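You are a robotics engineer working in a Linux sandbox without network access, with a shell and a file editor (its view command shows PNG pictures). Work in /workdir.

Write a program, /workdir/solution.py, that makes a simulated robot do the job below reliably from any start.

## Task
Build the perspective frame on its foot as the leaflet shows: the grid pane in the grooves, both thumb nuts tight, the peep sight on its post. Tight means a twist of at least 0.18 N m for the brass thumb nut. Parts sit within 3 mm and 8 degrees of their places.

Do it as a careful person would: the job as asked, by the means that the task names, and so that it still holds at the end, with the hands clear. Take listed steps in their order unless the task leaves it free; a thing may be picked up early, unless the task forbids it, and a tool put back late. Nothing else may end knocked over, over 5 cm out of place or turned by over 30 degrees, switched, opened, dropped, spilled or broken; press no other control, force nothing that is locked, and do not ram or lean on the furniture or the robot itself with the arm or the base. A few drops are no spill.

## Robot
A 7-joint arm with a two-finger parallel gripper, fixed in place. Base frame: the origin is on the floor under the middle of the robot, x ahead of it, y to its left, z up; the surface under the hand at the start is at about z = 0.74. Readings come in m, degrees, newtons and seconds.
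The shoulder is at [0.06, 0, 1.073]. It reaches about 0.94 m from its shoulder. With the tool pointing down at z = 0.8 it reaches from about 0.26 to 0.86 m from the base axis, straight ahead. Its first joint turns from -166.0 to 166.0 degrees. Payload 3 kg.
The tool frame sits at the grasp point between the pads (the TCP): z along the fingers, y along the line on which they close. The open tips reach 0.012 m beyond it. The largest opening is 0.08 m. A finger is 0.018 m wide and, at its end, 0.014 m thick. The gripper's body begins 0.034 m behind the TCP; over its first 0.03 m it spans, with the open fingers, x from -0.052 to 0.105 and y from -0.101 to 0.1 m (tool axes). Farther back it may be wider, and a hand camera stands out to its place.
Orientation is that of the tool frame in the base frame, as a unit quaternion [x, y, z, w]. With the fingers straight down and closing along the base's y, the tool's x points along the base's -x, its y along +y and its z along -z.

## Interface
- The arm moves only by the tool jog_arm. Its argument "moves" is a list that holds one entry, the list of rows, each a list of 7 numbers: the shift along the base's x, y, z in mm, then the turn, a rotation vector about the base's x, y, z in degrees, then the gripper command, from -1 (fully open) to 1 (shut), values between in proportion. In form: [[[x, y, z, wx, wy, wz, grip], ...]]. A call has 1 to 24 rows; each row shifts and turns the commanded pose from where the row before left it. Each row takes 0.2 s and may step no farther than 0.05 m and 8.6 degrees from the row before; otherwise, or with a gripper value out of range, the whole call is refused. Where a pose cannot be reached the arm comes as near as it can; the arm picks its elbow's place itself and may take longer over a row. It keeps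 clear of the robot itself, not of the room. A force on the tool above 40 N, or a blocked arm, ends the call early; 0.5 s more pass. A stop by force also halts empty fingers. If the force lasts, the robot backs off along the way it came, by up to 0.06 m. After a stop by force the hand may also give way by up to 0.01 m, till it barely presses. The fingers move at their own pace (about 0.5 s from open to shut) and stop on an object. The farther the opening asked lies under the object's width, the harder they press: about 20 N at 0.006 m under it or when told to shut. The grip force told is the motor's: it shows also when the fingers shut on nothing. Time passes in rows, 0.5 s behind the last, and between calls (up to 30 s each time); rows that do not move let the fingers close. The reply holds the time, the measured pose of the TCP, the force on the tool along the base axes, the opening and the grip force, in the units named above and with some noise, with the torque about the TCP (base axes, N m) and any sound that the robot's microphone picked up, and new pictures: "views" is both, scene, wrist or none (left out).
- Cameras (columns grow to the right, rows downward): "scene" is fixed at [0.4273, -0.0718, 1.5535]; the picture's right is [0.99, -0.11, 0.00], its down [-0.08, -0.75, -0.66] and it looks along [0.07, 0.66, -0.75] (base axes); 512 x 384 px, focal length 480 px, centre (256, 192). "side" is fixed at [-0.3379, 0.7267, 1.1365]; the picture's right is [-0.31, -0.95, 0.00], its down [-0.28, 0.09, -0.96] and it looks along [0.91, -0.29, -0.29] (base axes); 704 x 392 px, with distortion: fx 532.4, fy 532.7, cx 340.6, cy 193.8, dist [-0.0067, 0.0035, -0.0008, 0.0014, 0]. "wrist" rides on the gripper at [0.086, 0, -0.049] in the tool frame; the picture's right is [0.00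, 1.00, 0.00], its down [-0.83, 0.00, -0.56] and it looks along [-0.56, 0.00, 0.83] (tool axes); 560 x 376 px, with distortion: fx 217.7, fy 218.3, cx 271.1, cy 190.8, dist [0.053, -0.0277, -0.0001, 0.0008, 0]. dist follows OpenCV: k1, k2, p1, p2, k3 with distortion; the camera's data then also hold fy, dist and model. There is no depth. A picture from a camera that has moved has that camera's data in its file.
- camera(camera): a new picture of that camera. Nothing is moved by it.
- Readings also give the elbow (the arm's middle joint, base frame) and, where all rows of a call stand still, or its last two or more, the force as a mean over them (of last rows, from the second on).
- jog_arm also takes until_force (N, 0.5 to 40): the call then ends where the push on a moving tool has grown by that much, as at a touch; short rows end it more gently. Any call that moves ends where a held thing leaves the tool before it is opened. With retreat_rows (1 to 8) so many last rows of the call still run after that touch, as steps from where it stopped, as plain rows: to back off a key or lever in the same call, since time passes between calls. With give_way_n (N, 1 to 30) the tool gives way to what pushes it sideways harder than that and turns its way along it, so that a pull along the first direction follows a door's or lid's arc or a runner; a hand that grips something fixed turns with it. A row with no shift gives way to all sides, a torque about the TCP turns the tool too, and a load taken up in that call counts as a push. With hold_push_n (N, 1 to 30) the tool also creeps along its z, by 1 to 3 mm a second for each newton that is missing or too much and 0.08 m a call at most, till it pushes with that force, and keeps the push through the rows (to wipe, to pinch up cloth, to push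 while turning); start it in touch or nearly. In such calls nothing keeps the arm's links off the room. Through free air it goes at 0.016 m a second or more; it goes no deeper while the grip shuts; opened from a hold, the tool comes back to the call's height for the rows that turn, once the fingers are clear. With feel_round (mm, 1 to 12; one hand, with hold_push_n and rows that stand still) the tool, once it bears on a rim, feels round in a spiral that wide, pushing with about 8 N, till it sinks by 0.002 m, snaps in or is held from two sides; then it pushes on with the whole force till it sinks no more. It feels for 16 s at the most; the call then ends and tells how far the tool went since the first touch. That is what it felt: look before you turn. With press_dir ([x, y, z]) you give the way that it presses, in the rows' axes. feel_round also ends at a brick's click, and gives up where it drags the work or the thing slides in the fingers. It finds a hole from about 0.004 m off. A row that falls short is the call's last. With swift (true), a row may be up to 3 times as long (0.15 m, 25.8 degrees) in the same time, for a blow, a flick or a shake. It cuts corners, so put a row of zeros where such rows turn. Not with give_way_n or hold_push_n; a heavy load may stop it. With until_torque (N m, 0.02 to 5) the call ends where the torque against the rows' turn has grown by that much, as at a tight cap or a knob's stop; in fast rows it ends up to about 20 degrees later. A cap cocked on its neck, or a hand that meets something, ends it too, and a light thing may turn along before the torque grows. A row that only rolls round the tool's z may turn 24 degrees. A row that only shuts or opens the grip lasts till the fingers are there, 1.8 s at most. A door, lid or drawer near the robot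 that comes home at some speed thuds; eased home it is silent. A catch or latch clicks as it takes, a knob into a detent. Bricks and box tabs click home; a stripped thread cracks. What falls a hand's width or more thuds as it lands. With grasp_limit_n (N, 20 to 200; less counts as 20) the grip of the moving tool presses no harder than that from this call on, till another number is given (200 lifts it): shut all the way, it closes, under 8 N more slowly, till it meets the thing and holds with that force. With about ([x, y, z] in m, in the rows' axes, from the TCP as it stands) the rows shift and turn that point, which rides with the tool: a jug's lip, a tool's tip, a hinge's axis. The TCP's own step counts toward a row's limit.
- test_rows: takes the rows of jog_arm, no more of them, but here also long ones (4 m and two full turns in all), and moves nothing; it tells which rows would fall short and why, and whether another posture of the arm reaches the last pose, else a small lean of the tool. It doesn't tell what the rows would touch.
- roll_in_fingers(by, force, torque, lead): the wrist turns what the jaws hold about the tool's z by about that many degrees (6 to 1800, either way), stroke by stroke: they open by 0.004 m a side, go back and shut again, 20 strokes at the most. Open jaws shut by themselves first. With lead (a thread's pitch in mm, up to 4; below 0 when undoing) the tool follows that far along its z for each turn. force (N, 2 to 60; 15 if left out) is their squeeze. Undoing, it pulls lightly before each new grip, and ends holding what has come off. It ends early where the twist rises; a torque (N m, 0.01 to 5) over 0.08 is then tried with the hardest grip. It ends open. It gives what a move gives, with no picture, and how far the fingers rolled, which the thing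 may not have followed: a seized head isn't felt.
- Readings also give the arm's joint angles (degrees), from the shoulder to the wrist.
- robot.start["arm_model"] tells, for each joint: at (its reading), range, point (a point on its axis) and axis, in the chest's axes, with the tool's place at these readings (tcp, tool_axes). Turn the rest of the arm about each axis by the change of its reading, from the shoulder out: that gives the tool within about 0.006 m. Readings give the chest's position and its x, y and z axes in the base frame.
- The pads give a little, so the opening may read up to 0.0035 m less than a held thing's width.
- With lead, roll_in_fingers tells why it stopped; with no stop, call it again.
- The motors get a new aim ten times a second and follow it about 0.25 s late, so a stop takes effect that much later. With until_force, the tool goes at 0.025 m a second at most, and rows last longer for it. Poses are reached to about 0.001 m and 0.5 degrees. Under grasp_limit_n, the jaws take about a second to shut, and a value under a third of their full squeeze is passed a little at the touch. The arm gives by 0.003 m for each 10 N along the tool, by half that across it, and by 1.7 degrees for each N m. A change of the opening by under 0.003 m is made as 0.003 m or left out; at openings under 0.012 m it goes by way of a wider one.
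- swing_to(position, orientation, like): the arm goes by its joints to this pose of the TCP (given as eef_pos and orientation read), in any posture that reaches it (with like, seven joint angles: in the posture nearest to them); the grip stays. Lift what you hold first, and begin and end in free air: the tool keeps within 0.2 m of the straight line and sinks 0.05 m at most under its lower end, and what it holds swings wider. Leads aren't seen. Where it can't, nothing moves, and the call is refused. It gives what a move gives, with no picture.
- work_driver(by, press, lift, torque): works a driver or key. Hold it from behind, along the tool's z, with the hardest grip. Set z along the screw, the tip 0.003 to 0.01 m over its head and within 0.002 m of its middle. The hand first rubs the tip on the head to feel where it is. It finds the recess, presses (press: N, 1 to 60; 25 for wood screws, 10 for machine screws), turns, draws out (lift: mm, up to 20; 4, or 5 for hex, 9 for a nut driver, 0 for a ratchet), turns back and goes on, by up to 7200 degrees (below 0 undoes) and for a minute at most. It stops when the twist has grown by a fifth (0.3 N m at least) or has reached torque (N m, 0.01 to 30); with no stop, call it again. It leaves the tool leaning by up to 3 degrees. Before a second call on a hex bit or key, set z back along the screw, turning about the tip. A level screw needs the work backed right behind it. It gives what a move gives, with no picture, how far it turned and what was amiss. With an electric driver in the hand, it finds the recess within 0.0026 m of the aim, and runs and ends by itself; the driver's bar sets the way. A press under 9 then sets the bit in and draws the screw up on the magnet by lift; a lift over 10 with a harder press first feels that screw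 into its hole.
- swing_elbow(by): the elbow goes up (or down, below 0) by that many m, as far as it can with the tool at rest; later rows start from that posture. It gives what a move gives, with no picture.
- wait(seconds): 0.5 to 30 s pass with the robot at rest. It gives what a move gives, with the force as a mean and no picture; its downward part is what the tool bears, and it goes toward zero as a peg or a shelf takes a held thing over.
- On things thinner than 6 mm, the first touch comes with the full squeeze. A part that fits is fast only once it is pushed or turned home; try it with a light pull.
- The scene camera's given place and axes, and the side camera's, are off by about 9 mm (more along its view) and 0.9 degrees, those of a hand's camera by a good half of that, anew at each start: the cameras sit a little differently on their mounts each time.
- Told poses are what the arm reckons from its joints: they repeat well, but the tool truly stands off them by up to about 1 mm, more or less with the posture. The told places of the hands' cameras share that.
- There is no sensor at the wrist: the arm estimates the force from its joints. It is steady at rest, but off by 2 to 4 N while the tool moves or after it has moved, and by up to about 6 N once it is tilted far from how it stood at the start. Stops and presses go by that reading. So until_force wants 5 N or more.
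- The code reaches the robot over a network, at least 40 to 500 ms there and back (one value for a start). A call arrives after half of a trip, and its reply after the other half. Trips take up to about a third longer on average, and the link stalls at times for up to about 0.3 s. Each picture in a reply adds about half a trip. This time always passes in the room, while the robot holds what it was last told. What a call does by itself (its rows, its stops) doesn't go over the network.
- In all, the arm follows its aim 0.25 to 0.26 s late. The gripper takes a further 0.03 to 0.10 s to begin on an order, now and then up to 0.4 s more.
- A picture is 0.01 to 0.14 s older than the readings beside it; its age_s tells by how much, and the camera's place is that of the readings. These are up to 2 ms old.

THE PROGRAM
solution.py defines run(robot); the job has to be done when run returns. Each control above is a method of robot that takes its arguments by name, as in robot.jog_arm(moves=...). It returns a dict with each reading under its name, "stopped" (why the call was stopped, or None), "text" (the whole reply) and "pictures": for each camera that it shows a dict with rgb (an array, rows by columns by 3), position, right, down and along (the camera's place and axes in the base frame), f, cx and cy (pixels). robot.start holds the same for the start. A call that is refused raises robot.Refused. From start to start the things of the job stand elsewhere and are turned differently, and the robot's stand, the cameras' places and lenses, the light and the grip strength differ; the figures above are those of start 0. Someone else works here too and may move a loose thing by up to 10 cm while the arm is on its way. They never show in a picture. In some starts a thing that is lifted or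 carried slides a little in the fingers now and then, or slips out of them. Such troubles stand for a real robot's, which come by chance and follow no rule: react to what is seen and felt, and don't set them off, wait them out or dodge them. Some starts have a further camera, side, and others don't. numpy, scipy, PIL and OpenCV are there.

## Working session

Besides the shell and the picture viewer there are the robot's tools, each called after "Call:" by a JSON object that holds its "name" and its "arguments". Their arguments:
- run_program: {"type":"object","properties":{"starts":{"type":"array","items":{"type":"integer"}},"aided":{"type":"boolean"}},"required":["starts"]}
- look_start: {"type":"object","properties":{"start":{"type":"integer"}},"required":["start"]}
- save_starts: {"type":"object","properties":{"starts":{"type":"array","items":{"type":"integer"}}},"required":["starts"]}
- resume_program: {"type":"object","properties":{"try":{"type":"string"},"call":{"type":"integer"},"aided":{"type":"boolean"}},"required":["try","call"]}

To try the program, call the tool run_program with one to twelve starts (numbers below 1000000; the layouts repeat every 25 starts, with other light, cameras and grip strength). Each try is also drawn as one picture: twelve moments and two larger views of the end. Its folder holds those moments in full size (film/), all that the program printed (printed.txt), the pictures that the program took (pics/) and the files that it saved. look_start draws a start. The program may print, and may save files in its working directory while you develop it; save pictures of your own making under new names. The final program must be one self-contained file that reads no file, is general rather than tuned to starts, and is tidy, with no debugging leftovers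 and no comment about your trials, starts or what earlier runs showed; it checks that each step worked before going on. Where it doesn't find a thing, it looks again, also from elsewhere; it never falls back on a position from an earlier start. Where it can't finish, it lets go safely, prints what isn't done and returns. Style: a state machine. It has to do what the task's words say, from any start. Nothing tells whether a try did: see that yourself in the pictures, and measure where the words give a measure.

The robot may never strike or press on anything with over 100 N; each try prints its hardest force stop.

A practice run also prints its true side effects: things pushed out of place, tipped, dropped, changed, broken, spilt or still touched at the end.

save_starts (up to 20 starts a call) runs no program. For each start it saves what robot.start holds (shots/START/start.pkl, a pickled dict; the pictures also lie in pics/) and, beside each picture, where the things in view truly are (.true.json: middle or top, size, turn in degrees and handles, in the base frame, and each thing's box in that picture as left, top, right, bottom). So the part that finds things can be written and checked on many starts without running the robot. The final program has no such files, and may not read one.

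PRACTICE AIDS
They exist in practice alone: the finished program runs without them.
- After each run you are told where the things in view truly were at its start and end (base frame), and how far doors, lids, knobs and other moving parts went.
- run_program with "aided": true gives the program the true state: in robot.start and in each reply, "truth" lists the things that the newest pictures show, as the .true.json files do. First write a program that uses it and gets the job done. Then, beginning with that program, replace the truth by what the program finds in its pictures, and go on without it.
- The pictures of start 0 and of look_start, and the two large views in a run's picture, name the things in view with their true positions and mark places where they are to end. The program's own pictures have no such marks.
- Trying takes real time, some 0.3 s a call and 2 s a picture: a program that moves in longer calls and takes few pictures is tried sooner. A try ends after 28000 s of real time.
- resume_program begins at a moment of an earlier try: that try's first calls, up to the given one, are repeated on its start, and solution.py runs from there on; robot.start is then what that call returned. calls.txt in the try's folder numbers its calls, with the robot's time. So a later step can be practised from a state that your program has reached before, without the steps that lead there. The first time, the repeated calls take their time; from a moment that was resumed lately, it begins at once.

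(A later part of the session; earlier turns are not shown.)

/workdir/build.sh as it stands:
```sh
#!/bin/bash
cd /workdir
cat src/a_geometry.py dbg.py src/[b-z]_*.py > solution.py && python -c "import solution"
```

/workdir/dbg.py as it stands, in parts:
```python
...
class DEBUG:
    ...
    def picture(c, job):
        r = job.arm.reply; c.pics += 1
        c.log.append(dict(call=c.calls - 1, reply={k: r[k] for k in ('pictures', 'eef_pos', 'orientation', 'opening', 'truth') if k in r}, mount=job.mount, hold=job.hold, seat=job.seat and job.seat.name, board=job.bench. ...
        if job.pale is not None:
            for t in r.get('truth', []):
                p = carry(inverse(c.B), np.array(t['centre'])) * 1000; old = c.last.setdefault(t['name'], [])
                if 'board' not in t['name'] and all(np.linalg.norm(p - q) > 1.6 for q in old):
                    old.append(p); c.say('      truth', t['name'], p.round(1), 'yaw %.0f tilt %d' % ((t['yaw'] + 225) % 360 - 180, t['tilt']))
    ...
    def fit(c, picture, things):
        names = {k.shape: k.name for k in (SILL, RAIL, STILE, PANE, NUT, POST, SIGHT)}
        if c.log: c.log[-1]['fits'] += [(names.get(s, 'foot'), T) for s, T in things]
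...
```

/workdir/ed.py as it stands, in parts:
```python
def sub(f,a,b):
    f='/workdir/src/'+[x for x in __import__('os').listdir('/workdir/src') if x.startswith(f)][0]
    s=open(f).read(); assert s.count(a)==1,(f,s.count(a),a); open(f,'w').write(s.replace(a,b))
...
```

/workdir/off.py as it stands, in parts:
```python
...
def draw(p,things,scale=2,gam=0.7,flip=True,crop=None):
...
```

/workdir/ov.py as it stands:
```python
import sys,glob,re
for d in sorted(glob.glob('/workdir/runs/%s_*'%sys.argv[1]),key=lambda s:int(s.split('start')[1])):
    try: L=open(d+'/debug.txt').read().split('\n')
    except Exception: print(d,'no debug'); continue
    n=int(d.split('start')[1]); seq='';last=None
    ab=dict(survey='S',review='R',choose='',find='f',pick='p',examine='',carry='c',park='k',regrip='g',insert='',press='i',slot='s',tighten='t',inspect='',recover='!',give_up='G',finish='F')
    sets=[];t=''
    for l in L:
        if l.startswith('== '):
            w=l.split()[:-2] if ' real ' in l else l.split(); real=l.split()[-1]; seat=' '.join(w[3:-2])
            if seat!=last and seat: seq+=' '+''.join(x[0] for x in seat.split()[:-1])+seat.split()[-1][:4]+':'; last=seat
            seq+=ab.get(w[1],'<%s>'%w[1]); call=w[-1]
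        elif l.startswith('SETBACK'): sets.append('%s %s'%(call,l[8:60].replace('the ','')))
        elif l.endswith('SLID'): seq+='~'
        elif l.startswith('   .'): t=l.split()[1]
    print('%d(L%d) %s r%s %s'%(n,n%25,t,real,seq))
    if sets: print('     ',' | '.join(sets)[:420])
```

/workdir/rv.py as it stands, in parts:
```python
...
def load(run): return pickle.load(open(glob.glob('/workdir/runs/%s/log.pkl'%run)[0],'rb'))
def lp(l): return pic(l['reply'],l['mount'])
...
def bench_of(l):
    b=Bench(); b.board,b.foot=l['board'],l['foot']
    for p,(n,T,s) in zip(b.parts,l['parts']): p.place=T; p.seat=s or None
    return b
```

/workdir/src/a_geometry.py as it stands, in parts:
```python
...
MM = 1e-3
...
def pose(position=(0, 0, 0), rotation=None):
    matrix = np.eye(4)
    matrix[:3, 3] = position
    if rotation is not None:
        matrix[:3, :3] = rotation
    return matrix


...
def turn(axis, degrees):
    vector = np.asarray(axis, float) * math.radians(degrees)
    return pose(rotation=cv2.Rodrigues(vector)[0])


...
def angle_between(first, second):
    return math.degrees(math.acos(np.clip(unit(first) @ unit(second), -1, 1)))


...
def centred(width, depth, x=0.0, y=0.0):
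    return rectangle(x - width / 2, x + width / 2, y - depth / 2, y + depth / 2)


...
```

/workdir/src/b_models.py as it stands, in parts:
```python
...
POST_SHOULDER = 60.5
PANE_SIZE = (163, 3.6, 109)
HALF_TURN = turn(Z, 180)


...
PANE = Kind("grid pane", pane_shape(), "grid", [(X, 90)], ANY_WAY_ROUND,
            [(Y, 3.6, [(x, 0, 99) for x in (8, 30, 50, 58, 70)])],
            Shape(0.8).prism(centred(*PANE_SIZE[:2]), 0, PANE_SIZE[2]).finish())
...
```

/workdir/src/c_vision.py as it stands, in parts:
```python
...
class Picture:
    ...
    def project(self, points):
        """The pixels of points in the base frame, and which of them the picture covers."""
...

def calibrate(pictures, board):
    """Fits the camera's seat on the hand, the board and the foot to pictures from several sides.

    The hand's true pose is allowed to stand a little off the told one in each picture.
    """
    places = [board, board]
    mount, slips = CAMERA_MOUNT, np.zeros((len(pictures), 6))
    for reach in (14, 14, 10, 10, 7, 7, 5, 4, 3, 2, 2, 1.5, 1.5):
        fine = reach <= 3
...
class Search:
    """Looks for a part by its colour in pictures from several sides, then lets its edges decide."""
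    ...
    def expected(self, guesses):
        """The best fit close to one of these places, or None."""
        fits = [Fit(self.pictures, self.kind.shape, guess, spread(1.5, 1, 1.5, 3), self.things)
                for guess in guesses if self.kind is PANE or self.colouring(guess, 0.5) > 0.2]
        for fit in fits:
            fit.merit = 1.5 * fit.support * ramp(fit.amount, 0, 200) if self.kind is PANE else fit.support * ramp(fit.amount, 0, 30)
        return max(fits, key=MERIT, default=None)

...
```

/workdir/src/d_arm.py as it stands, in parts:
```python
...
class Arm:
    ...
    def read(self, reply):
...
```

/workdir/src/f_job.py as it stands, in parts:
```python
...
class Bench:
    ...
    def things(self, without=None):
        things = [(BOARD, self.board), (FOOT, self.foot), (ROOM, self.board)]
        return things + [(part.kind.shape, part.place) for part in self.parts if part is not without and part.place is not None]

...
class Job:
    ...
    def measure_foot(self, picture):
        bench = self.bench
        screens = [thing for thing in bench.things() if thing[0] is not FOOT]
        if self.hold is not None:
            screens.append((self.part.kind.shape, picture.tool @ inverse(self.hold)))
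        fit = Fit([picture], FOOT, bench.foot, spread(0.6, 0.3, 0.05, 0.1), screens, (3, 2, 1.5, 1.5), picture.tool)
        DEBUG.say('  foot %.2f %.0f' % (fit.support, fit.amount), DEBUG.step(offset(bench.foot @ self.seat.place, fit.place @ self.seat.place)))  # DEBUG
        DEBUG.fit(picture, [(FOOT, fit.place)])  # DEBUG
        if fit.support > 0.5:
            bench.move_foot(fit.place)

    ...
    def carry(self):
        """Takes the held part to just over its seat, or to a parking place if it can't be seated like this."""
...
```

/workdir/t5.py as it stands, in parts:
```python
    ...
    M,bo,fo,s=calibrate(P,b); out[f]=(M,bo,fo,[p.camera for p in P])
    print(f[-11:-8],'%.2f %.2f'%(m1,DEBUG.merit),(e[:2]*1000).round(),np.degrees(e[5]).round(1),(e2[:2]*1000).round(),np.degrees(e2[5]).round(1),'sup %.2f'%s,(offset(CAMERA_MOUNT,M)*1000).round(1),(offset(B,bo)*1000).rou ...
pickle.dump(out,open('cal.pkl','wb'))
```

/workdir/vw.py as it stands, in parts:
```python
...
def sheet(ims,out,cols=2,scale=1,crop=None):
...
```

```bash
cd /workdir && cat dbg.py harness.py rv.py off.py t33.py ed.py; python ov.py 035
```

```text
import pickle, time, sys, os
np.set_printoptions(precision=2, suppress=True, linewidth=220)
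class DEBUG:
    B = np.eye(4); log = []; verbose = True; out = None; calls = 0; pics = 0; last = {}; fits = []; curves = []
    @classmethod
    def say(c, *a):
        if c.out is None: c.out = open('debug.txt', 'w')
        print(*a, file=c.out, flush=True)
    @classmethod
    def reply(c, arm):
        c.calls += 1
        if c.calls > 900: c.save(); raise SystemExit
        if not c.verbose: return
        l = arm.reply; o = inverse(c.B) @ arm.pose; R = c.B[:3, :3].T
        skip = ('time_s','eef_pos','orientation','ft_force','ft_torque','opening','grip_force','joint angles','elbow','chest position','chest axes',"joints allow a turn about the tool's z of",'mean force','stops so far','truth')
        extra = [x[:200] for x in l['text'].split('\n') if x.split(':')[0] not in skip and not x.startswith(('picture','wrist','scene','side'))]
        c.say('   .%d t%.0f' % (c.calls - 1, l['time_s']), (o[:3, 3] * 1000).round(1), 'F', (R @ arm.force).round(1), 'T', R @ arm.torque, 'op %.1f %.0f' % (l['opening'] * 1000, l['grip_force']), 'q', arm.joints.round().astype(int), (l['stopped'] or '')[:90], extra or '')
    @classmethod
    def step(c, s): return '[%.2f %.2f %.2f | %.2f %.2f %.2f]' % (*(s[:3] * 1000), *np.degrees(s[3:]))
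    @classmethod
    def where(c, T, kind=None):
        T = inverse(c.B) @ T; p = T[:3, 3] if kind is None else carry(T, kind.shape.middle)
        return '(%.1f,%.1f,%.1f) z%s x%.0f' % (*(p * 1000), T[:3, 2].round(2), np.degrees(np.arctan2(T[1, 0], T[0, 0])))
    @classmethod
    def state(c, job, state):
        c.say('==', state.__name__, job.seat and job.seat.name, 'call', c.calls - 1, 'real %.0f' % (time.time() - c.born))
        ix = lambda l, v: l.index(v) if v in l else None
        d = {k: v for k, v in vars(job).items() if isinstance(v, (np.ndarray, float, int, type(None), str))}
        c.snaps[c.calls - 1, state.__name__] = dict(fields=d, seat=ix(job.seats, job.seat), part=ix(job.bench.parts, job.part), board=job.bench.board, foot=job.bench.foot, parts=[(p.place, ix(job.seats, p.seat)) for p in job.bench.parts], aim=job.arm.aim, squeeze=job.arm.squeeze, state=state.__name__, call=c.calls - 1)
        pickle.dump(c.snaps, open('snaps.pkl', 'wb'))
        if c.stop and c.stop(job, state): c.save(); raise SystemExit
    snaps = {}; snap = None; stop = None; born = time.time()
    @classmethod
    def late(c):
        late = time.time() - c.born > 2700
        if late: c.say('LATE')
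        return late
    @classmethod
    def setback(c, e):
        import traceback
        c.say('SETBACK', e, traceback.format_exc() if isinstance(e, ValueError) else '')
    @classmethod
    def resume(c, job):
        if c.snap is None: return None
        import base64
        s = pickle.loads(base64.b64decode(c.snap)); vars(job).update(s['fields']); b = job.bench
        b.board, b.foot = s['board'], s['foot']; c.B = b.board; c.calls = s['call'] + 1
        for p, (T, k) in zip(b.parts, s['parts']): p.place, p.seat = T, None if k is None else job.seats[k]
        job.seat = None if s['seat'] is None else job.seats[s['seat']]; job.part = None if s['part'] is None else b.parts[s['part']]
        job.arm.aim, job.arm.squeeze = s['aim'], s['squeeze']
        return getattr(job, s['state'])
    @classmethod
    def err(c, job, tag):
        h = job.height(); e = offset(job.aim(h) @ inverse(job.twin @ job.hold), job.arm.pose @ inverse(job.hold) @ inverse(job.twin))
        c.say('  %-8s' % tag, c.step(e), 'h %.1f (%.1f) lean %.1f t %.0f F' % (h * 1000, (h - job.seat.depth) * 1000, angle_between((job.aim(h) @ inverse(job.twin @ job.hold))[:3, 2], Z), job.arm.reply['time_s']), (c.B[:3, :3].T @ job.arm.force).round(1), job.arm.stopped[17:50])
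    @classmethod
    def picture(c, job):
        r = job.arm.reply; c.pics += 1
        c.log.append(dict(call=c.calls - 1, reply={k: r[k] for k in ('pictures', 'eef_pos', 'orientation', 'opening', 'truth') if k in r}, mount=job.mount, hold=job.hold, seat=job.seat and job.seat.name, board=job.bench.board, foot=job.bench.foot, pale=job.pale, parts=[(p.kind.name, p.place, bool(p.seat)) for p in job.bench.parts], fits=[]))
        if job.pale is not None:
            for t in r.get('truth', []):
                p = carry(inverse(c.B), np.array(t['centre'])) * 1000; old = c.last.setdefault(t['name'], [])
                if 'board' not in t['name'] and all(np.linalg.norm(p - q) > 1.6 for q in old):
                    old.append(p); c.say('      truth', t['name'], p.round(1), 'yaw %.0f tilt %d' % ((t['yaw'] + 225) % 360 - 180, t['tilt']))
    @classmethod
    def fit(c, picture, things):
        names = {k.shape: k.name for k in (SILL, RAIL, STILE, PANE, NUT, POST, SIGHT)}
        if c.log: c.log[-1]['fits'] += [(names.get(s, 'foot'), T) for s, T in things]
    @classmethod
    def save(c):
        pickle.dump(c.log, open('log.pkl', 'wb'))


# practice only: lets the pane fall once on its way
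_examine = Job.examine
def examine(self):
    nxt = _examine(self)
    if self.part.kind is not PANE or getattr(DEBUG, 'dropped', False): return nxt
    DEBUG.dropped = True
    rng = np.random.default_rng(int(self.robot.start['pictures']['scene']['rgb'][::7, ::7].sum()) + SEED)
    arm = self.arm; u = rng.random()
    if u < 0.3: arm.move(shift(z=-rng.uniform(0, 0.025)) @ arm.aim); goal = shift(z=0.02) @ arm.aim
    else:
        self.twin, self.lean, self.release = self.planner(self.part).seating(self.hold, self.width, arm.joints) or (np.eye(4), 0, 0.014)
        end = self.aim(self.seat.depth + HOVER)
        load = carry(inverse(self.hold), PANE.skin)
        top, over, a, b = self.planner().route(arm.aim, arm.joints, end, 0.004, load)
        way = [*between(arm.aim, top, 0.03), *arm.linkage.forward(np.linspace(a, b, 10))[0][1:], *between(over, end, 0.03)]
        k = rng.integers(1, len(way)); arm.follow(way[:k]); goal = way[k]
    arm.squeeze = 0.75; arm.move(goal); arm.rest(3); arm.grip(0)
    DEBUG.say('DROPPED at', DEBUG.where(arm.pose @ inverse(self.hold), PANE))
    self.check_hold()
    return nxt
Job.examine = examine
from off import *
SH={k.name:k.shape for k in (SILL,RAIL,STILE,PANE,NUT,POST,SIGHT)}; SH['foot']=FOOT
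KD={k.name:k for k in (SILL,RAIL,STILE,PANE,NUT,POST,SIGHT)}
def load(run): return pickle.load(open(glob.glob('/workdir/runs/%s/log.pkl'%run)[0],'rb'))
def lp(l): return pic(l['reply'],l['mount'])
def bycall(L,c): return next(l for l in L if l['call']==c)
if __name__=='__main__':
    L=load(sys.argv[1]); sc=float(os.environ.get('S',2)); ims=[]
    for c in sys.argv[2:]:
        raw=c.endswith('r'); l=bycall(L,int(c.rstrip('r')))
        ims.append(draw(lp(l),[] if raw else [(SH[n],T) for n,T in l['fits']],sc))
    sheet(ims,'v/a.png',cols=int(os.environ.get('C',1 if sc>=2 else 2)))
START=pickle.load(open('/workdir/shots/0/start.pkl','rb'))
def bench_of(l):
    b=Bench(); b.board,b.foot=l['board'],l['foot']
    for p,(n,T,s) in zip(b.parts,l['parts']): p.place=T; p.seat=s or None
    return b
import pickle,glob,time,os,sys,types
for f in sorted(glob.glob('/workdir/src/*.py')):
    exec(compile(open(f).read(),f,'exec'))
    if f.endswith('a_geometry.py'): exec(open('/workdir/dbg.py').read())
DEBUG.out=sys.stdout
from vw import sheet,Image
def fake(r): return types.SimpleNamespace(pose=pose(r['eef_pos'],Rotation.from_quat(r['orientation']).as_matrix()),opening=r['opening'])
def pic(r,mount=CAMERA_MOUNT): return Picture(r['pictures']['wrist'],fake(r),mount)
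def surveys(): return sorted(glob.glob('/workdir/runs/00[89]_*/log.pkl'))
def draw(p,things,scale=2,gam=0.7,flip=True,crop=None):
    im=cv2.resize((255*(p.rgb/255.)**gam).astype(np.uint8),None,fx=scale,fy=scale,interpolation=cv2.INTER_CUBIC)
    for s,T in things:
        o=Outline(p,s,T,[t for t in things if t[1] is not T or t[0] is not s])
        if not len(o.shown): continue
        for u,sh in zip((o.lay(T)[1]+0.5)*scale-0.5,o.share): cv2.circle(im,(int(round(u[0]*16)),int(round(u[1]*16))),10,(0,255,0) if sh>0.16 else (255,0,255),-1,cv2.LINE_AA,4)
    if crop is not None:
        c=p.project(np.array(crop[0]))[0]*scale; r=int(crop[1]*scale); im=cv2.getRectSubPix(im,(2*r,2*r),(float(np.clip(round(c[0]),0,im.shape[1]-1)),float(np.clip(round(c[1]),0,im.shape[0]-1))))
    return im[::-1,::-1].copy() if flip else im
from rv import *
import re
def state(run,key):
    S=pickle.load(open('runs/%s/snaps.pkl'%run,'rb')); s=S[key]
    job=Job(types.SimpleNamespace(start=START,Refused=KeyError)); DEBUG.verbose=False
    vars(job).update(s['fields']); b=job.bench; b.board,b.foot=s['board'],s['foot']; DEBUG.B=b.board
    for p,(T,k) in zip(b.parts,s['parts']): p.place,p.seat=T,None if k is None else job.seats[k]
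    job.seat=job.seats[s['seat']]; job.part=b.parts[s['part']]
    job.arm.aim=job.arm.pose=s['aim']
    l=next(l for l in open('runs/%s/debug.txt'%run) if l.startswith('   .%d '%key[0]))
    job.arm.joints=np.array(re.search(r' q \[(.*?)\]',l).group(1).split(),float); job.arm.opening=float(re.search(r' op (\S+)',l).group(1))/1000
    return job
if __name__=='__main__':
  for call in (279,210):
    job=state('033_start300',(call,'carry')); arm=job.arm
    job.twin,job.lean,job.release=job.planner(job.part).seating(job.hold,job.width,arm.joints)
    goal=job.aim(job.seat.depth+HOVER); P=job.planner()
    print(arm.joints, arm.linkage.posture(goal))
    for end in (arm.aim,goal):
        for r in (0,.03,.07,.12,.18,.25):
            w=P.within_reach(shift(z=r)@end); print(r,w and (DEBUG.where(w[0]),w[1].round()))
def sub(f,a,b):
    f='/workdir/src/'+[x for x in __import__('os').listdir('/workdir/src') if x.startswith(f)][0]
    s=open(f).read(); assert s.count(a)==1,(f,s.count(a),a); open(f,'w').write(s.replace(a,b))
def cut(f,a,b,new=''):
    """replace from a up to (not including) b"""
    f='/workdir/src/'+[x for x in __import__('os').listdir('/workdir/src') if x.startswith(f)][0]
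    s=open(f).read(); assert s.count(a)==1,(f,s.count(a),a); i=s.index(a); j=s.index(b,i+1); open(f,'w').write(s[:i]+new+s[j:])
401(L1) t253 r616 S sill:pci rstil:pci lstil:pci gpane:p!R!
      91 grid pane slipped out of fingers  | 97 grid pane is nowhere to be seen 
402(L2) t256 r597 S sill:pci rstil:pci lstil:pci gpane:p!R
      91 grid pane slipped out of fingers 
403(L3) t260 r653 S sill:pci rstil:pci lstil:pci gpane:p!R!
      94 grid pane slipped out of fingers  | 100 grid pane is nowhere to be seen 
405(L5) t490 r926 S sill:pc~ckfpc!Rfp~ckfpci rstil:pc!Rfpci lstil:pci gpane:p!R!
      58 sill slipped out of fingers  | 146 stile slipped out of fingers  | 224 grid pane slipped out of fingers  | 230 grid pane is nowhere to be seen 
406(L6) t300 r610 S sill:pci rstil:pci lstil:pci gpane:p!R!
      94 grid pane slipped out of fingers  | 100 grid pane is nowhere to be seen 
410(L10) t435 r877 S sill:pc~ckfpci~!kfpc~ckfp~ci rstil:pci lstil:pci gpane:p!R!
      61 sill does not go in  | 180 grid pane slipped out of fingers  | 186 grid pane is nowhere to be seen 
412(L12) t682 r1096 S sill:pc!Rfpkfpci rstil:pc!Rfp~ck!Rfpckfpckfpckfpci lstil:pci gpane:p!R!
      28 sill slipped out of fingers  | 108 stile slipped out of fingers  | 148 stile slipped out of fingers  | 303 grid pane slipped out of fingers  | 309 grid pane is nowhere to be seen 
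417(L17) t322 r748 S sill:pci rstil:pci lstil:pci gpane:p!R!
      106 grid pane slipped out of fingers  | 112 grid pane is nowhere to be seen 
419(L19) t250 r655 S sill:pci rstil:pci lstil:pci gpane:p!R!
      93 grid pane slipped out of fingers  | 99 grid pane is nowhere to be seen 
420(L20) t268 r696 S sill:pci rstil:pci lstil:pci gpane:p!R!
      103 grid pane slipped out of fingers  | 109 grid pane is nowhere to be seen 
423(L23) t277 r763 S sill:pci rstil:pci lstil:pci gpane:p!R!
      97 grid pane slipped out of fingers  | 103 grid pane is nowhere to be seen 
424(L24) t270 r613 S sill:pci rstil:pci lstil:pci gpane:p!R!
      93 grid pane slipped out of fingers  | 99 grid pane is nowhere to be seen 
```

```bash
cd /workdir && ./build.sh && for r in runs/035_*; do echo $r; grep -A40 DROPPED $r/debug.txt | grep -E "DROPPED|truth (grid|.*post|.*pane)" | cut -c1-150; done; python - <<'E'
from rv import *
L=load('035_start401')
print([l['call'] for l in L]); print([t for t in L[-1]['reply']['truth'] if 'pane' in t['name']])
E
```

```text
runs/035_start401
DROPPED at (222.4,103.7,147.9) z[0.02 0.04 1.  ] x-161
      truth grid pane [231.5  46.4  56.6] yaw -3 tilt 63
      truth sight post [199.   -3.1  52.6] yaw 0 tilt 7
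runs/035_start402
DROPPED at (240.3,89.5,133.3) z[-0.01  0.    1.  ] x-0
runs/035_start403
DROPPED at (128.6,70.4,287.1) z[-0.01 -0.04  1.  ] x1
      truth grid pane [179.8  48.7  59.2] yaw -5 tilt 65
      truth sight post [199.   -2.9  52.2] yaw 0 tilt 6
runs/035_start405
DROPPED at (222.8,69.6,147.8) z[ 0.02 -0.05  1.  ] x-20
      truth grid pane [235.6  90.3  78.6] yaw 0 tilt 5
runs/035_start406
DROPPED at (127.4,66.8,285.5) z[ 0.   -0.04  1.  ] x1
      truth grid pane [247.  -52.9  23.3] yaw 65 tilt 99
runs/035_start410
DROPPED at (241.0,100.9,133.5) z[ 0.   -0.13  0.99] x3
      truth grid pane [248.1  74.7  32.1] yaw 2 tilt 107
runs/035_start412
DROPPED at (128.1,70.6,286.9) z[-0.01 -0.03  1.  ] x1
      truth grid pane [182.5  62.   45.3] yaw -7 tilt 90
      truth sight post [199.5  -1.6  52.3] yaw 0 tilt 4
runs/035_start417
DROPPED at (102.1,82.8,248.4) z[ 0.   -0.05  1.  ] x1
      truth grid pane [140.5  96.4  89.1] yaw -1 tilt 13
runs/035_start419
DROPPED at (78.1,48.4,311.1) z[ 0.01 -0.02  1.  ] x0
      truth grid pane [175.5 -11.2  35.9] yaw 85 tilt 93
      truth sight post [234.8  17.2  21.9] yaw -146 tilt 90
runs/035_start420
DROPPED at (239.8,93.8,133.4) z[ 0.   -0.07  1.  ] x1
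      truth grid pane [234.7  56.7  31.4] yaw -9 tilt 92
runs/035_start423
DROPPED at (239.5,93.4,133.7) z[ 0.   -0.07  1.  ] x1
      truth grid pane [244.6  43.6  56.3] yaw 0 tilt 63
      truth sight post [200.   -5.2  53.3] yaw 0 tilt 8
runs/035_start424
DROPPED at (236.4,77.5,212.4) z[ 0.   -0.07  1.  ] x1
      truth grid pane [242.6  28.3  56. ] yaw -8 tilt 55
      truth sight post [198.8  -4.3  52. ] yaw 0 tilt 8
[3, 5, 7, 9, 11, 13, 15, 17, 19, 23, 28, 32, 42, 45, 50, 54, 63, 67, 72, 76, 83, 87, 100, 102, 104, 106, 108, 110, 112, 114, 116]
[{'name': 'grid pane', 'centre': [0.695, 0.423, 0.796], 'size': [0.163, 0.004, 0.109], 'yaw': -48.0, 'tilt': 63, 'foot_top_z': [0.769, 0.822]}]
```

```bash
cd /workdir && cat > t36.py <<'E'
from rv import *
ims=[]
for run in sorted(glob.glob('runs/035_*')):
    L=load(os.path.basename(run)); 
    drop=int([l for l in open(run+'/debug.txt') if l.startswith('== review')][-1].split('call')[1].split()[0])
    R=[l for l in L if l['call']>drop]
    c=None
    for l in R:
        for t in l['reply'].get('truth',[]):
            if 'pane' in t['name']: c=np.array(t['centre']); tt=t
    print(run,len(R),c,tt['yaw'],tt['tilt'])
    best=sorted(R,key=lambda l:np.linalg.norm(lp(l).project(c)[0]-lp(l).centre))[:2]
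    for l in best:
        im=draw(lp(l),[],2,crop=(c,100)); cv2.putText(im,run[-3:],(5,20),0,0.7,(255,0,0),2); ims.append(im)
sheet(ims[:12],'v/a.png',cols=4); sheet(ims[12:],'v/b.png',cols=4)
E
python t36.py
```

```text
runs/035_start401 9 [0.69 0.42 0.8 ] -48.0 63
runs/035_start402 9 [0.73 0.45 0.81] -45.0 0
runs/035_start403 9 [0.73 0.39 0.8 ] -50.0 65
runs/035_start405 9 [0.73 0.45 0.82] -45.0 5
runs/035_start406 9 [0.71 0.27 0.76] 20.0 99
runs/035_start410 9 [0.87 0.29 0.77] -43.0 107
runs/035_start412 9 [0.74 0.4  0.79] -52.0 90
runs/035_start417 9 [0.81 0.38 0.83] -46.0 13
runs/035_start419 9 [0.65 0.39 0.78] 40.0 93
runs/035_start420 9 [0.74 0.39 0.77] -54.0 92
runs/035_start423 9 [0.77 0.34 0.8 ] -45.0 63
runs/035_start424 9 [0.73 0.37 0.8 ] -53.0 55
```

View /workdir/v/a.png

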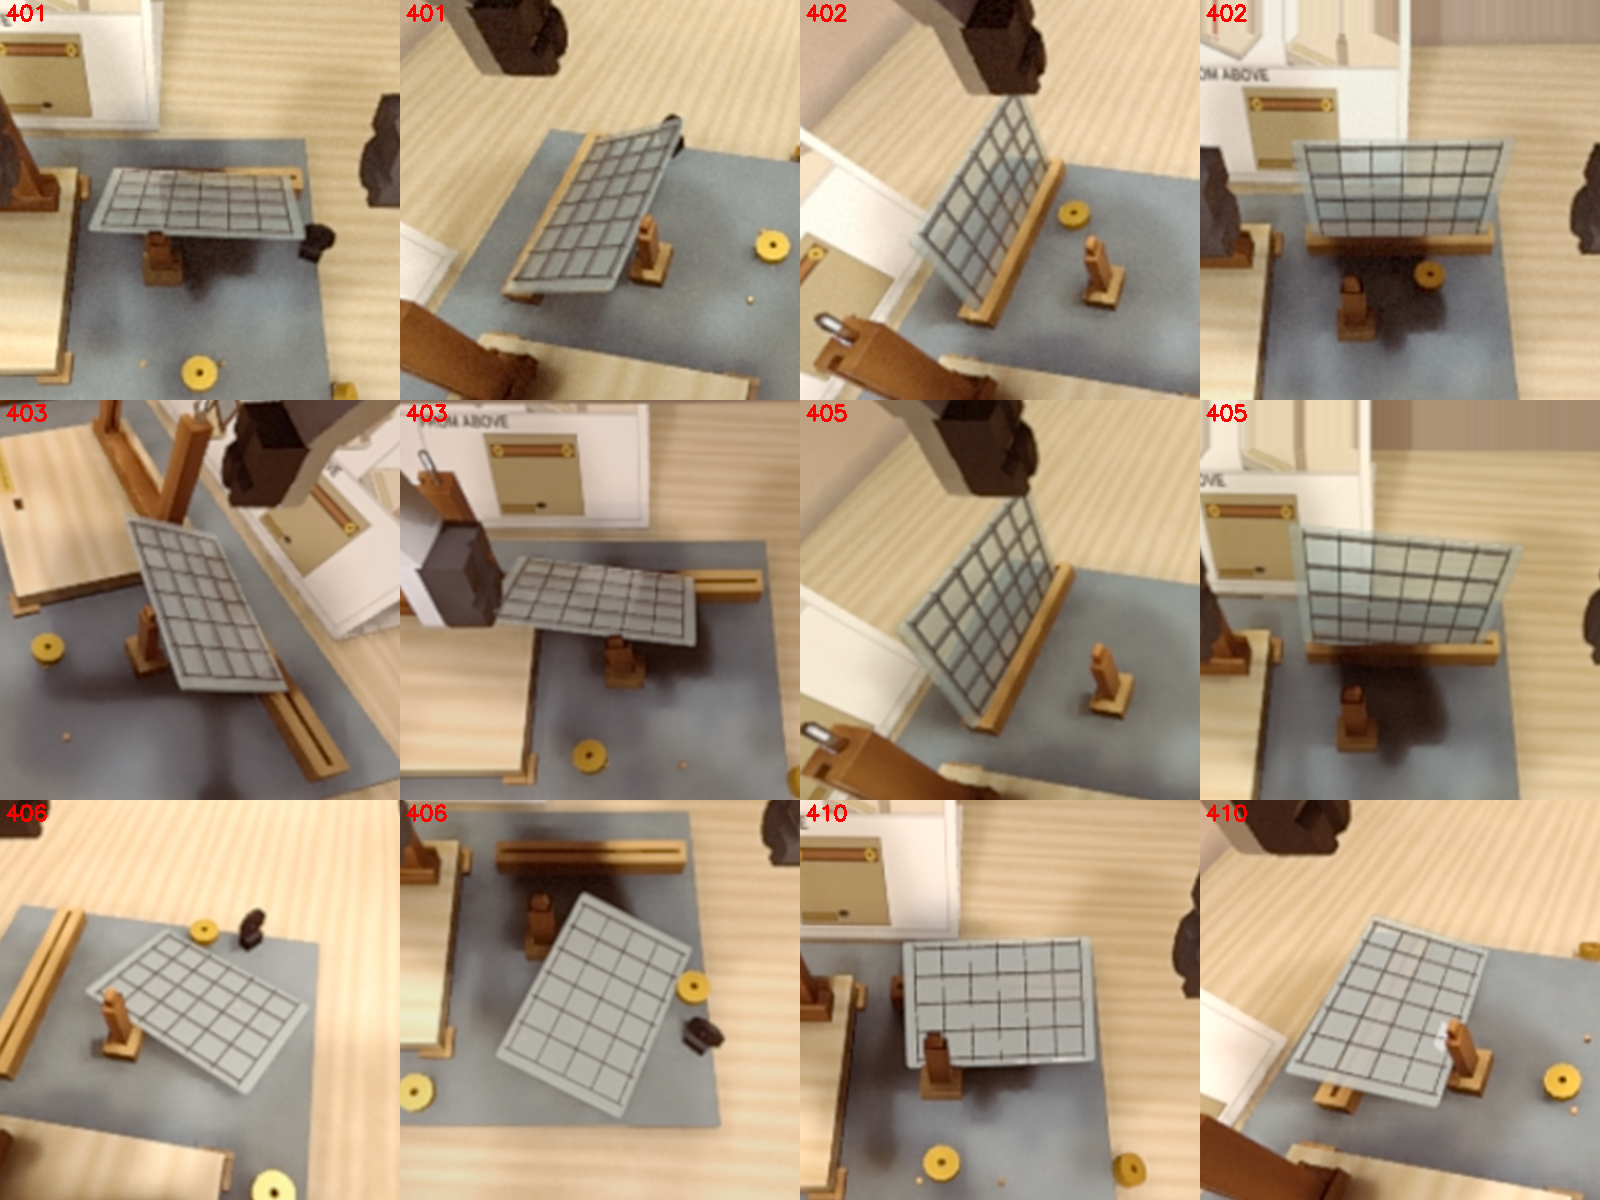

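View /workdir/v/b.png

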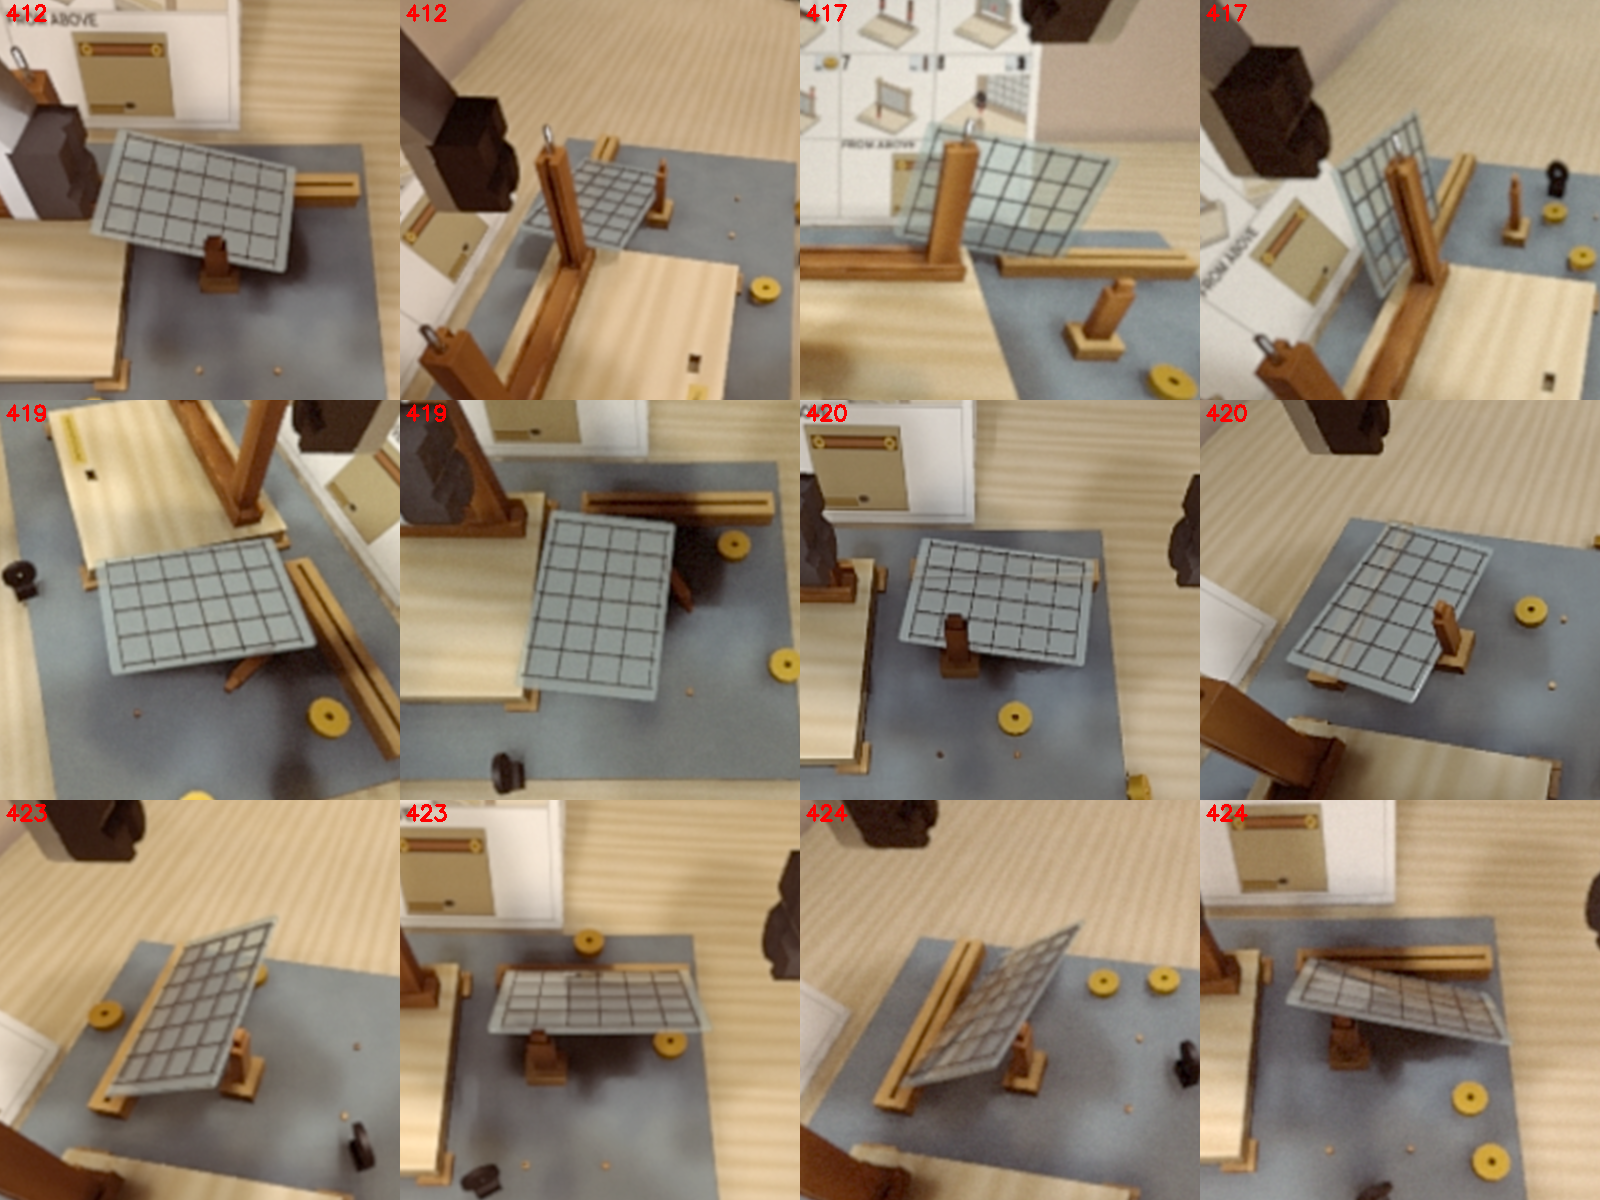

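```bash
cd /workdir && for f in $(grep -l "grid pane slipped" runs/0[0-2]*/debug.txt runs/03[0-4]*/debug.txt); do echo $f; grep -B6 -m1 "grid pane slipped" $f | cut -c1-150 | grep -E "^==|^   \." | tail -3; grep -A60 -m1 "grid pane slipped" $f | grep -m1 "truth grid"; done; echo; echo pane picks: $(grep -l "== pick the grid pane" runs/*/debug.txt | grep -v 035_ | wc -l); for f in $(grep -l "truth grid pane" runs/0[23]*/debug.txt | grep -v 035_); do x=$(grep "truth grid pane" $f | tail -1); t=$(echo $x | awk '{print $NF}'); if [ $t -gt 12 ]; then echo $f $x; fi; done
```

```text
runs/018_start58/debug.txt
== regrip the grid pane call 118
   .119 t252 [  5.8  39.9 356. ] F [-0.3 -1.8 -2.7] T [ 0.17 -0.04 -0.01] op 3.7 22 q [ 42  40   2  57  -1  84 -91]  
   .120 t255 [  5.5 -34.4 163.9] F [ 0.4  0.7 -0.9] T [-0.01  0.12  0.02] op 0.0 17 q [ 41  32   2  99   2  50 -94] the held thing left the tool; the 
      truth grid pane [ -9.8 -97.   38.1] yaw 0 tilt 101
runs/018_start71/debug.txt
   .104 t204 [   8.2 -127.4  110.8] F [ 0.8 -0.9 -0.3] T [0.23 0.21 0.21] op 3.7 24 q [ 56  24  -3 121   3  34 -84]  
   .105 t205 [   8.2 -127.4  110.8] F [ 0.8 -0.9 -0.2] T [0.24 0.23 0.21] op 3.7 24 q [ 56  24  -3 121   3  34 -84]  
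   .106 t206 [   8.2 -127.8  140.5] F [ 0.2 -1.1 -0.4] T [0.16 0.19 0.09] op 0.0 19 q [ 55  21  -3 121   2  38 -84] stopped in row 1: the held thing l
      truth grid pane [  2.2 -83.3  38.4] yaw -180 tilt 90
runs/021_start203/debug.txt
   .94 t213 [-49.9  28.9 396.4] F [0.1 0.1 2. ] T [ 0.08  0.23 -0.18] op 3.5 44 q [ 51  38   1  53 -16  90 -83]  
   .95 t214 [-49.3  35.2 372.8] F [ 0.  -0.4  2.2] T [ 0.07 -0.06 -0.11] op 0.0 34 q [ 51  40   1  55 -16  87 -82] stopped in row 1: the held thing le
   .96 t216 [-49.3  35.2 372.8] F [-0.1 -0.6  2.5] T [ 0.08 -0.02 -0.12] op 0.0 34 q [ 51  40   1  55 -16  87 -82]  
      truth grid pane [-74.1 -19.3  37.9] yaw -2 tilt 90

pane picks: 66
runs/021_start203/debug.txt truth grid pane [-74.1 -19.3 37.9] yaw -2 tilt 90
```

```bash
cd /workdir && nproc && free -g | head -2 && grep -h "slipped out" runs/0[23]*/debug.txt | sort | uniq -c
```

```text
2
               total        used        free      shared  buff/cache   available
Mem:               3           0           3           0           0           3
      1 SETBACK the grid pane slipped out of the fingers
     12 SETBACK the grid pane slipped out of the fingers 
      1 SETBACK the head rail slipped out of the fingers
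      3 SETBACK the head rail slipped out of the fingers 
      1 SETBACK the peep sight slipped out of the fingers 
      4 SETBACK the sill slipped out of the fingers
      5 SETBACK the sill slipped out of the fingers 
      2 SETBACK the stile slipped out of the fingers
      8 SETBACK the stile slipped out of the fingers 
      1 SETBACK the thumb nut slipped out of the fingers
      4 SETBACK the thumb nut slipped out of the fingers 
```

```bash
cd /workdir && cp -r src src_bak_2140 && python - <<'E'
from ed import *
sub('c_','''def calibrate(pictures, board):''','''def grid_squares(picture):
    """The largest patch of grid squares in the picture: their columns and rows, and the sight lines to their middles."""
    strokes = cv2.morphologyEx(np.log(picture.tone.mean(2) + 8), cv2.MORPH_BLACKHAT, np.ones((5, 5))) > 0.2
    lens = np.vstack([np.c_[np.diag(picture.focal), picture.centre], Z])
    quads, middles, best = [], [], (np.zeros((0, 2)),) * 2
    for contour in cv2.findContours(np.uint8(strokes), cv2.RETR_LIST, cv2.CHAIN_APPROX_SIMPLE)[0]:
        quad = cv2.approxPolyDP(cv2.convexHull(contour), 0.05 * cv2.arcLength(contour, True), True)
        if len(quad) == 4 and 40 < cv2.contourArea(contour) < 5000 and cv2.contourArea(contour) > 0.7 * cv2.contourArea(quad):
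            moments = cv2.moments(contour)
            points = np.vstack([quad[:, 0], np.array([moments["m10"], moments["m01"]]) / moments["m00"]])
            *corners, middle = cv2.undistortPoints(points[:, None], lens, picture.bend)[:, 0]
            quads.append(np.array(corners))
            middles.append(middle)
    middles, square = np.array(middles), centred(0.92, 0.92)
    for quad in quads:
        mapping = cv2.estimateAffine2D(quad, square)[0]
        mapping = np.vstack([mapping, Z])
        for reach in (1, 2, 3, 5):
            cells = cv2.perspectiveTransform(middles[None], mapping)[0]
            near = (np.abs(cells - cells.round()).max(1) < 0.25) & (np.abs(cells.round()).max(1) <= reach)
            mapping = cv2.findHomography(np.vstack([middles[near], quad]), np.vstack([cells[near].round(), square]))[0]
        if near.sum() > len(best[0]):
            best = cells[near].round(), middles[near]
    return best


def pane_places(picture):
    """The places of the pane that would account for the grid squares in the picture."""
    cells, sights = grid_squares(picture)
    if len(cells) < 8:
        return
    for cells in (cells - cells.min(0), (cells - cells.min(0))[:, ::-1]):
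        for corner in itertools.product(*map(range, (GRID_SQUARES - cells.max(0)).astype(int))):
            spots = (cells + corner - (GRID_SQUARES - 1) / 2) * GRID_PITCH * MM
            _, turns, shifts, _ = cv2.solvePnPGeneric(np.c_[spots, 0 * spots[:, 0]], sights, np.eye(3), None, flags=cv2.SOLVEPNP_IPPE)
            for vector, position in zip(turns, shifts):
                yield picture.camera @ pose(position[:, 0], cv2.Rodrigues(vector)[0]) @ turn(X, 90) @ pose(-PANE.shape.middle)


def calibrate(pictures, board):''')
sub('b_','''PANE_SIZE = (163, 3.6, 109)
''','''PANE_SIZE = (163, 3.6, 109)
GRID_SQUARES, GRID_PITCH = np.array([6, 4]), 24
''')
E
cat > t37.py <<'E'
from rv import *
def after(run):
    L=load(run); txt=open('runs/%s/debug.txt'%run).read(); txt=txt[txt.index('grid pane slipped'):]
    drop=int([l for l in txt.split('\n') if l.startswith('== review')][0].split('call')[1].split()[0])
    return [l for l in L if l['call']>drop][:9]
RUNS=[os.path.basename(r) for r in sorted(glob.glob('runs/035_*'))]+['018_start58','018_start71','021_start203']
if __name__=='__main__':
  for run in RUNS:
    R=after(run); b=bench_of(R[-1]); DEBUG.B=b.board
    tt=[t for l in R for t in l['reply'].get('truth',[]) if 'pane' in t['name']][-1]
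    P=[lp(l) for l in R]; t0=time.time()
    n=[len(grid_squares(p)[0]) for p in P]; t1=time.time()
    G=[g for p in P for g in pane_places(p)]
    part=b.parts[0]; S=Search(P,PANE,R[-1]['pale'],b.things(part),b.board); fit=S.expected(G)
    print(run,n,len(G),'%.1f %.1f'%(t1-t0,time.time()-t1),fit and ('%.2f %.0f'%(fit.merit,fit.amount),((carry(fit.place,PANE.shape.middle)-tt['centre'])*1000).round(1),round(angle_between(fit.place[:3,2],Z)),tt['tilt']))
E
python t37.py
```

```text
035_start401 [4, 1, 2, 5, 12, 21, 9, 3, 19] 28 0.1 5.1 ('1.14 1542', array([-0.9, -1.4, -0.5]), 117, 63)
035_start402 [7, 3, 1, 1, 5, 20, 13, 16, 14] 12 0.1 2.0 ('1.17 1342', array([ 0.8, -0.7,  0.2]), 180, 0)
035_start403 [3, 2, 2, 9, 20, 15, 2, 3, 19] 10 0.1 1.9 ('1.18 1777', array([0.5, 0.6, 0.6]), 115, 65)
035_start405 [5, 3, 3, 1, 4, 24, 12, 20, 23] 10 0.1 1.8 ('1.14 1564', array([ 0.1, -0.6, -0.4]), 175, 5)
035_start406 [5, 2, 1, 17, 4, 13, 1, 23, 10] 10 0.1 1.7 ('1.37 2176', array([ 0.4, -0.3, -0.5]), 99, 99)
035_start410 [3, 3, 2, 1, 5, 24, 11, 19, 21] 8 0.1 1.5 ('1.17 1966', array([-1.6, -0.8, -1.7]), 107, 107)
035_start412 [8, 11, 2, 5, 20, 22, 17, 14, 21] 14 0.2 2.8 ('1.34 2044', array([ 0.1, -0.1, -0.4]), 90, 90)
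035_start417 [5, 5, 1, 1, 18, 17, 9, 11, 11] 24 0.1 4.4 ('1.18 1905', array([1. , 0.4, 0.3]), 167, 13)
035_start419 [9, 15, 1, 13, 19, 21, 19, 24, 23] 26 0.2 2.7 ('1.35 2612', array([-0.2, -0.7, -1. ]), 93, 93)
035_start420 [9, 11, 2, 3, 14, 22, 11, 18, 21] 56 0.1 3.5 ('1.33 1943', array([-0.1, -0.7,  0.3]), 89, 92)
035_start423 [4, 0, 1, 1, 8, 15, 6, 2, 14] 34 0.1 5.4 ('1.10 1536', array([ 0. ,  1.4, -0.3]), 118, 63)
035_start424 [5, 0, 1, 1, 9, 12, 1, 1, 2] 2 0.1 0.5 ('1.02 1330', array([ 0.9, -0.6,  0.3]), 125, 55)Traceback (most recent call last):
  File "/workdir/t37.py", line 9, in <module>
    R=after(run); b=bench_of(R[-1]); DEBUG.B=b.board
  File "/workdir/t37.py", line 4, in after
    drop=int([l for l in txt.split('\n') if l.startswith('== review')][0].split('call')[1].split()[0])
             ~~~~~~~~~~~~~~~~~~~~~~~~~~~~~~~~~~~~~~~~~~~~~~~~~~~~~~~~~^^^
IndexError: list index out of range
```

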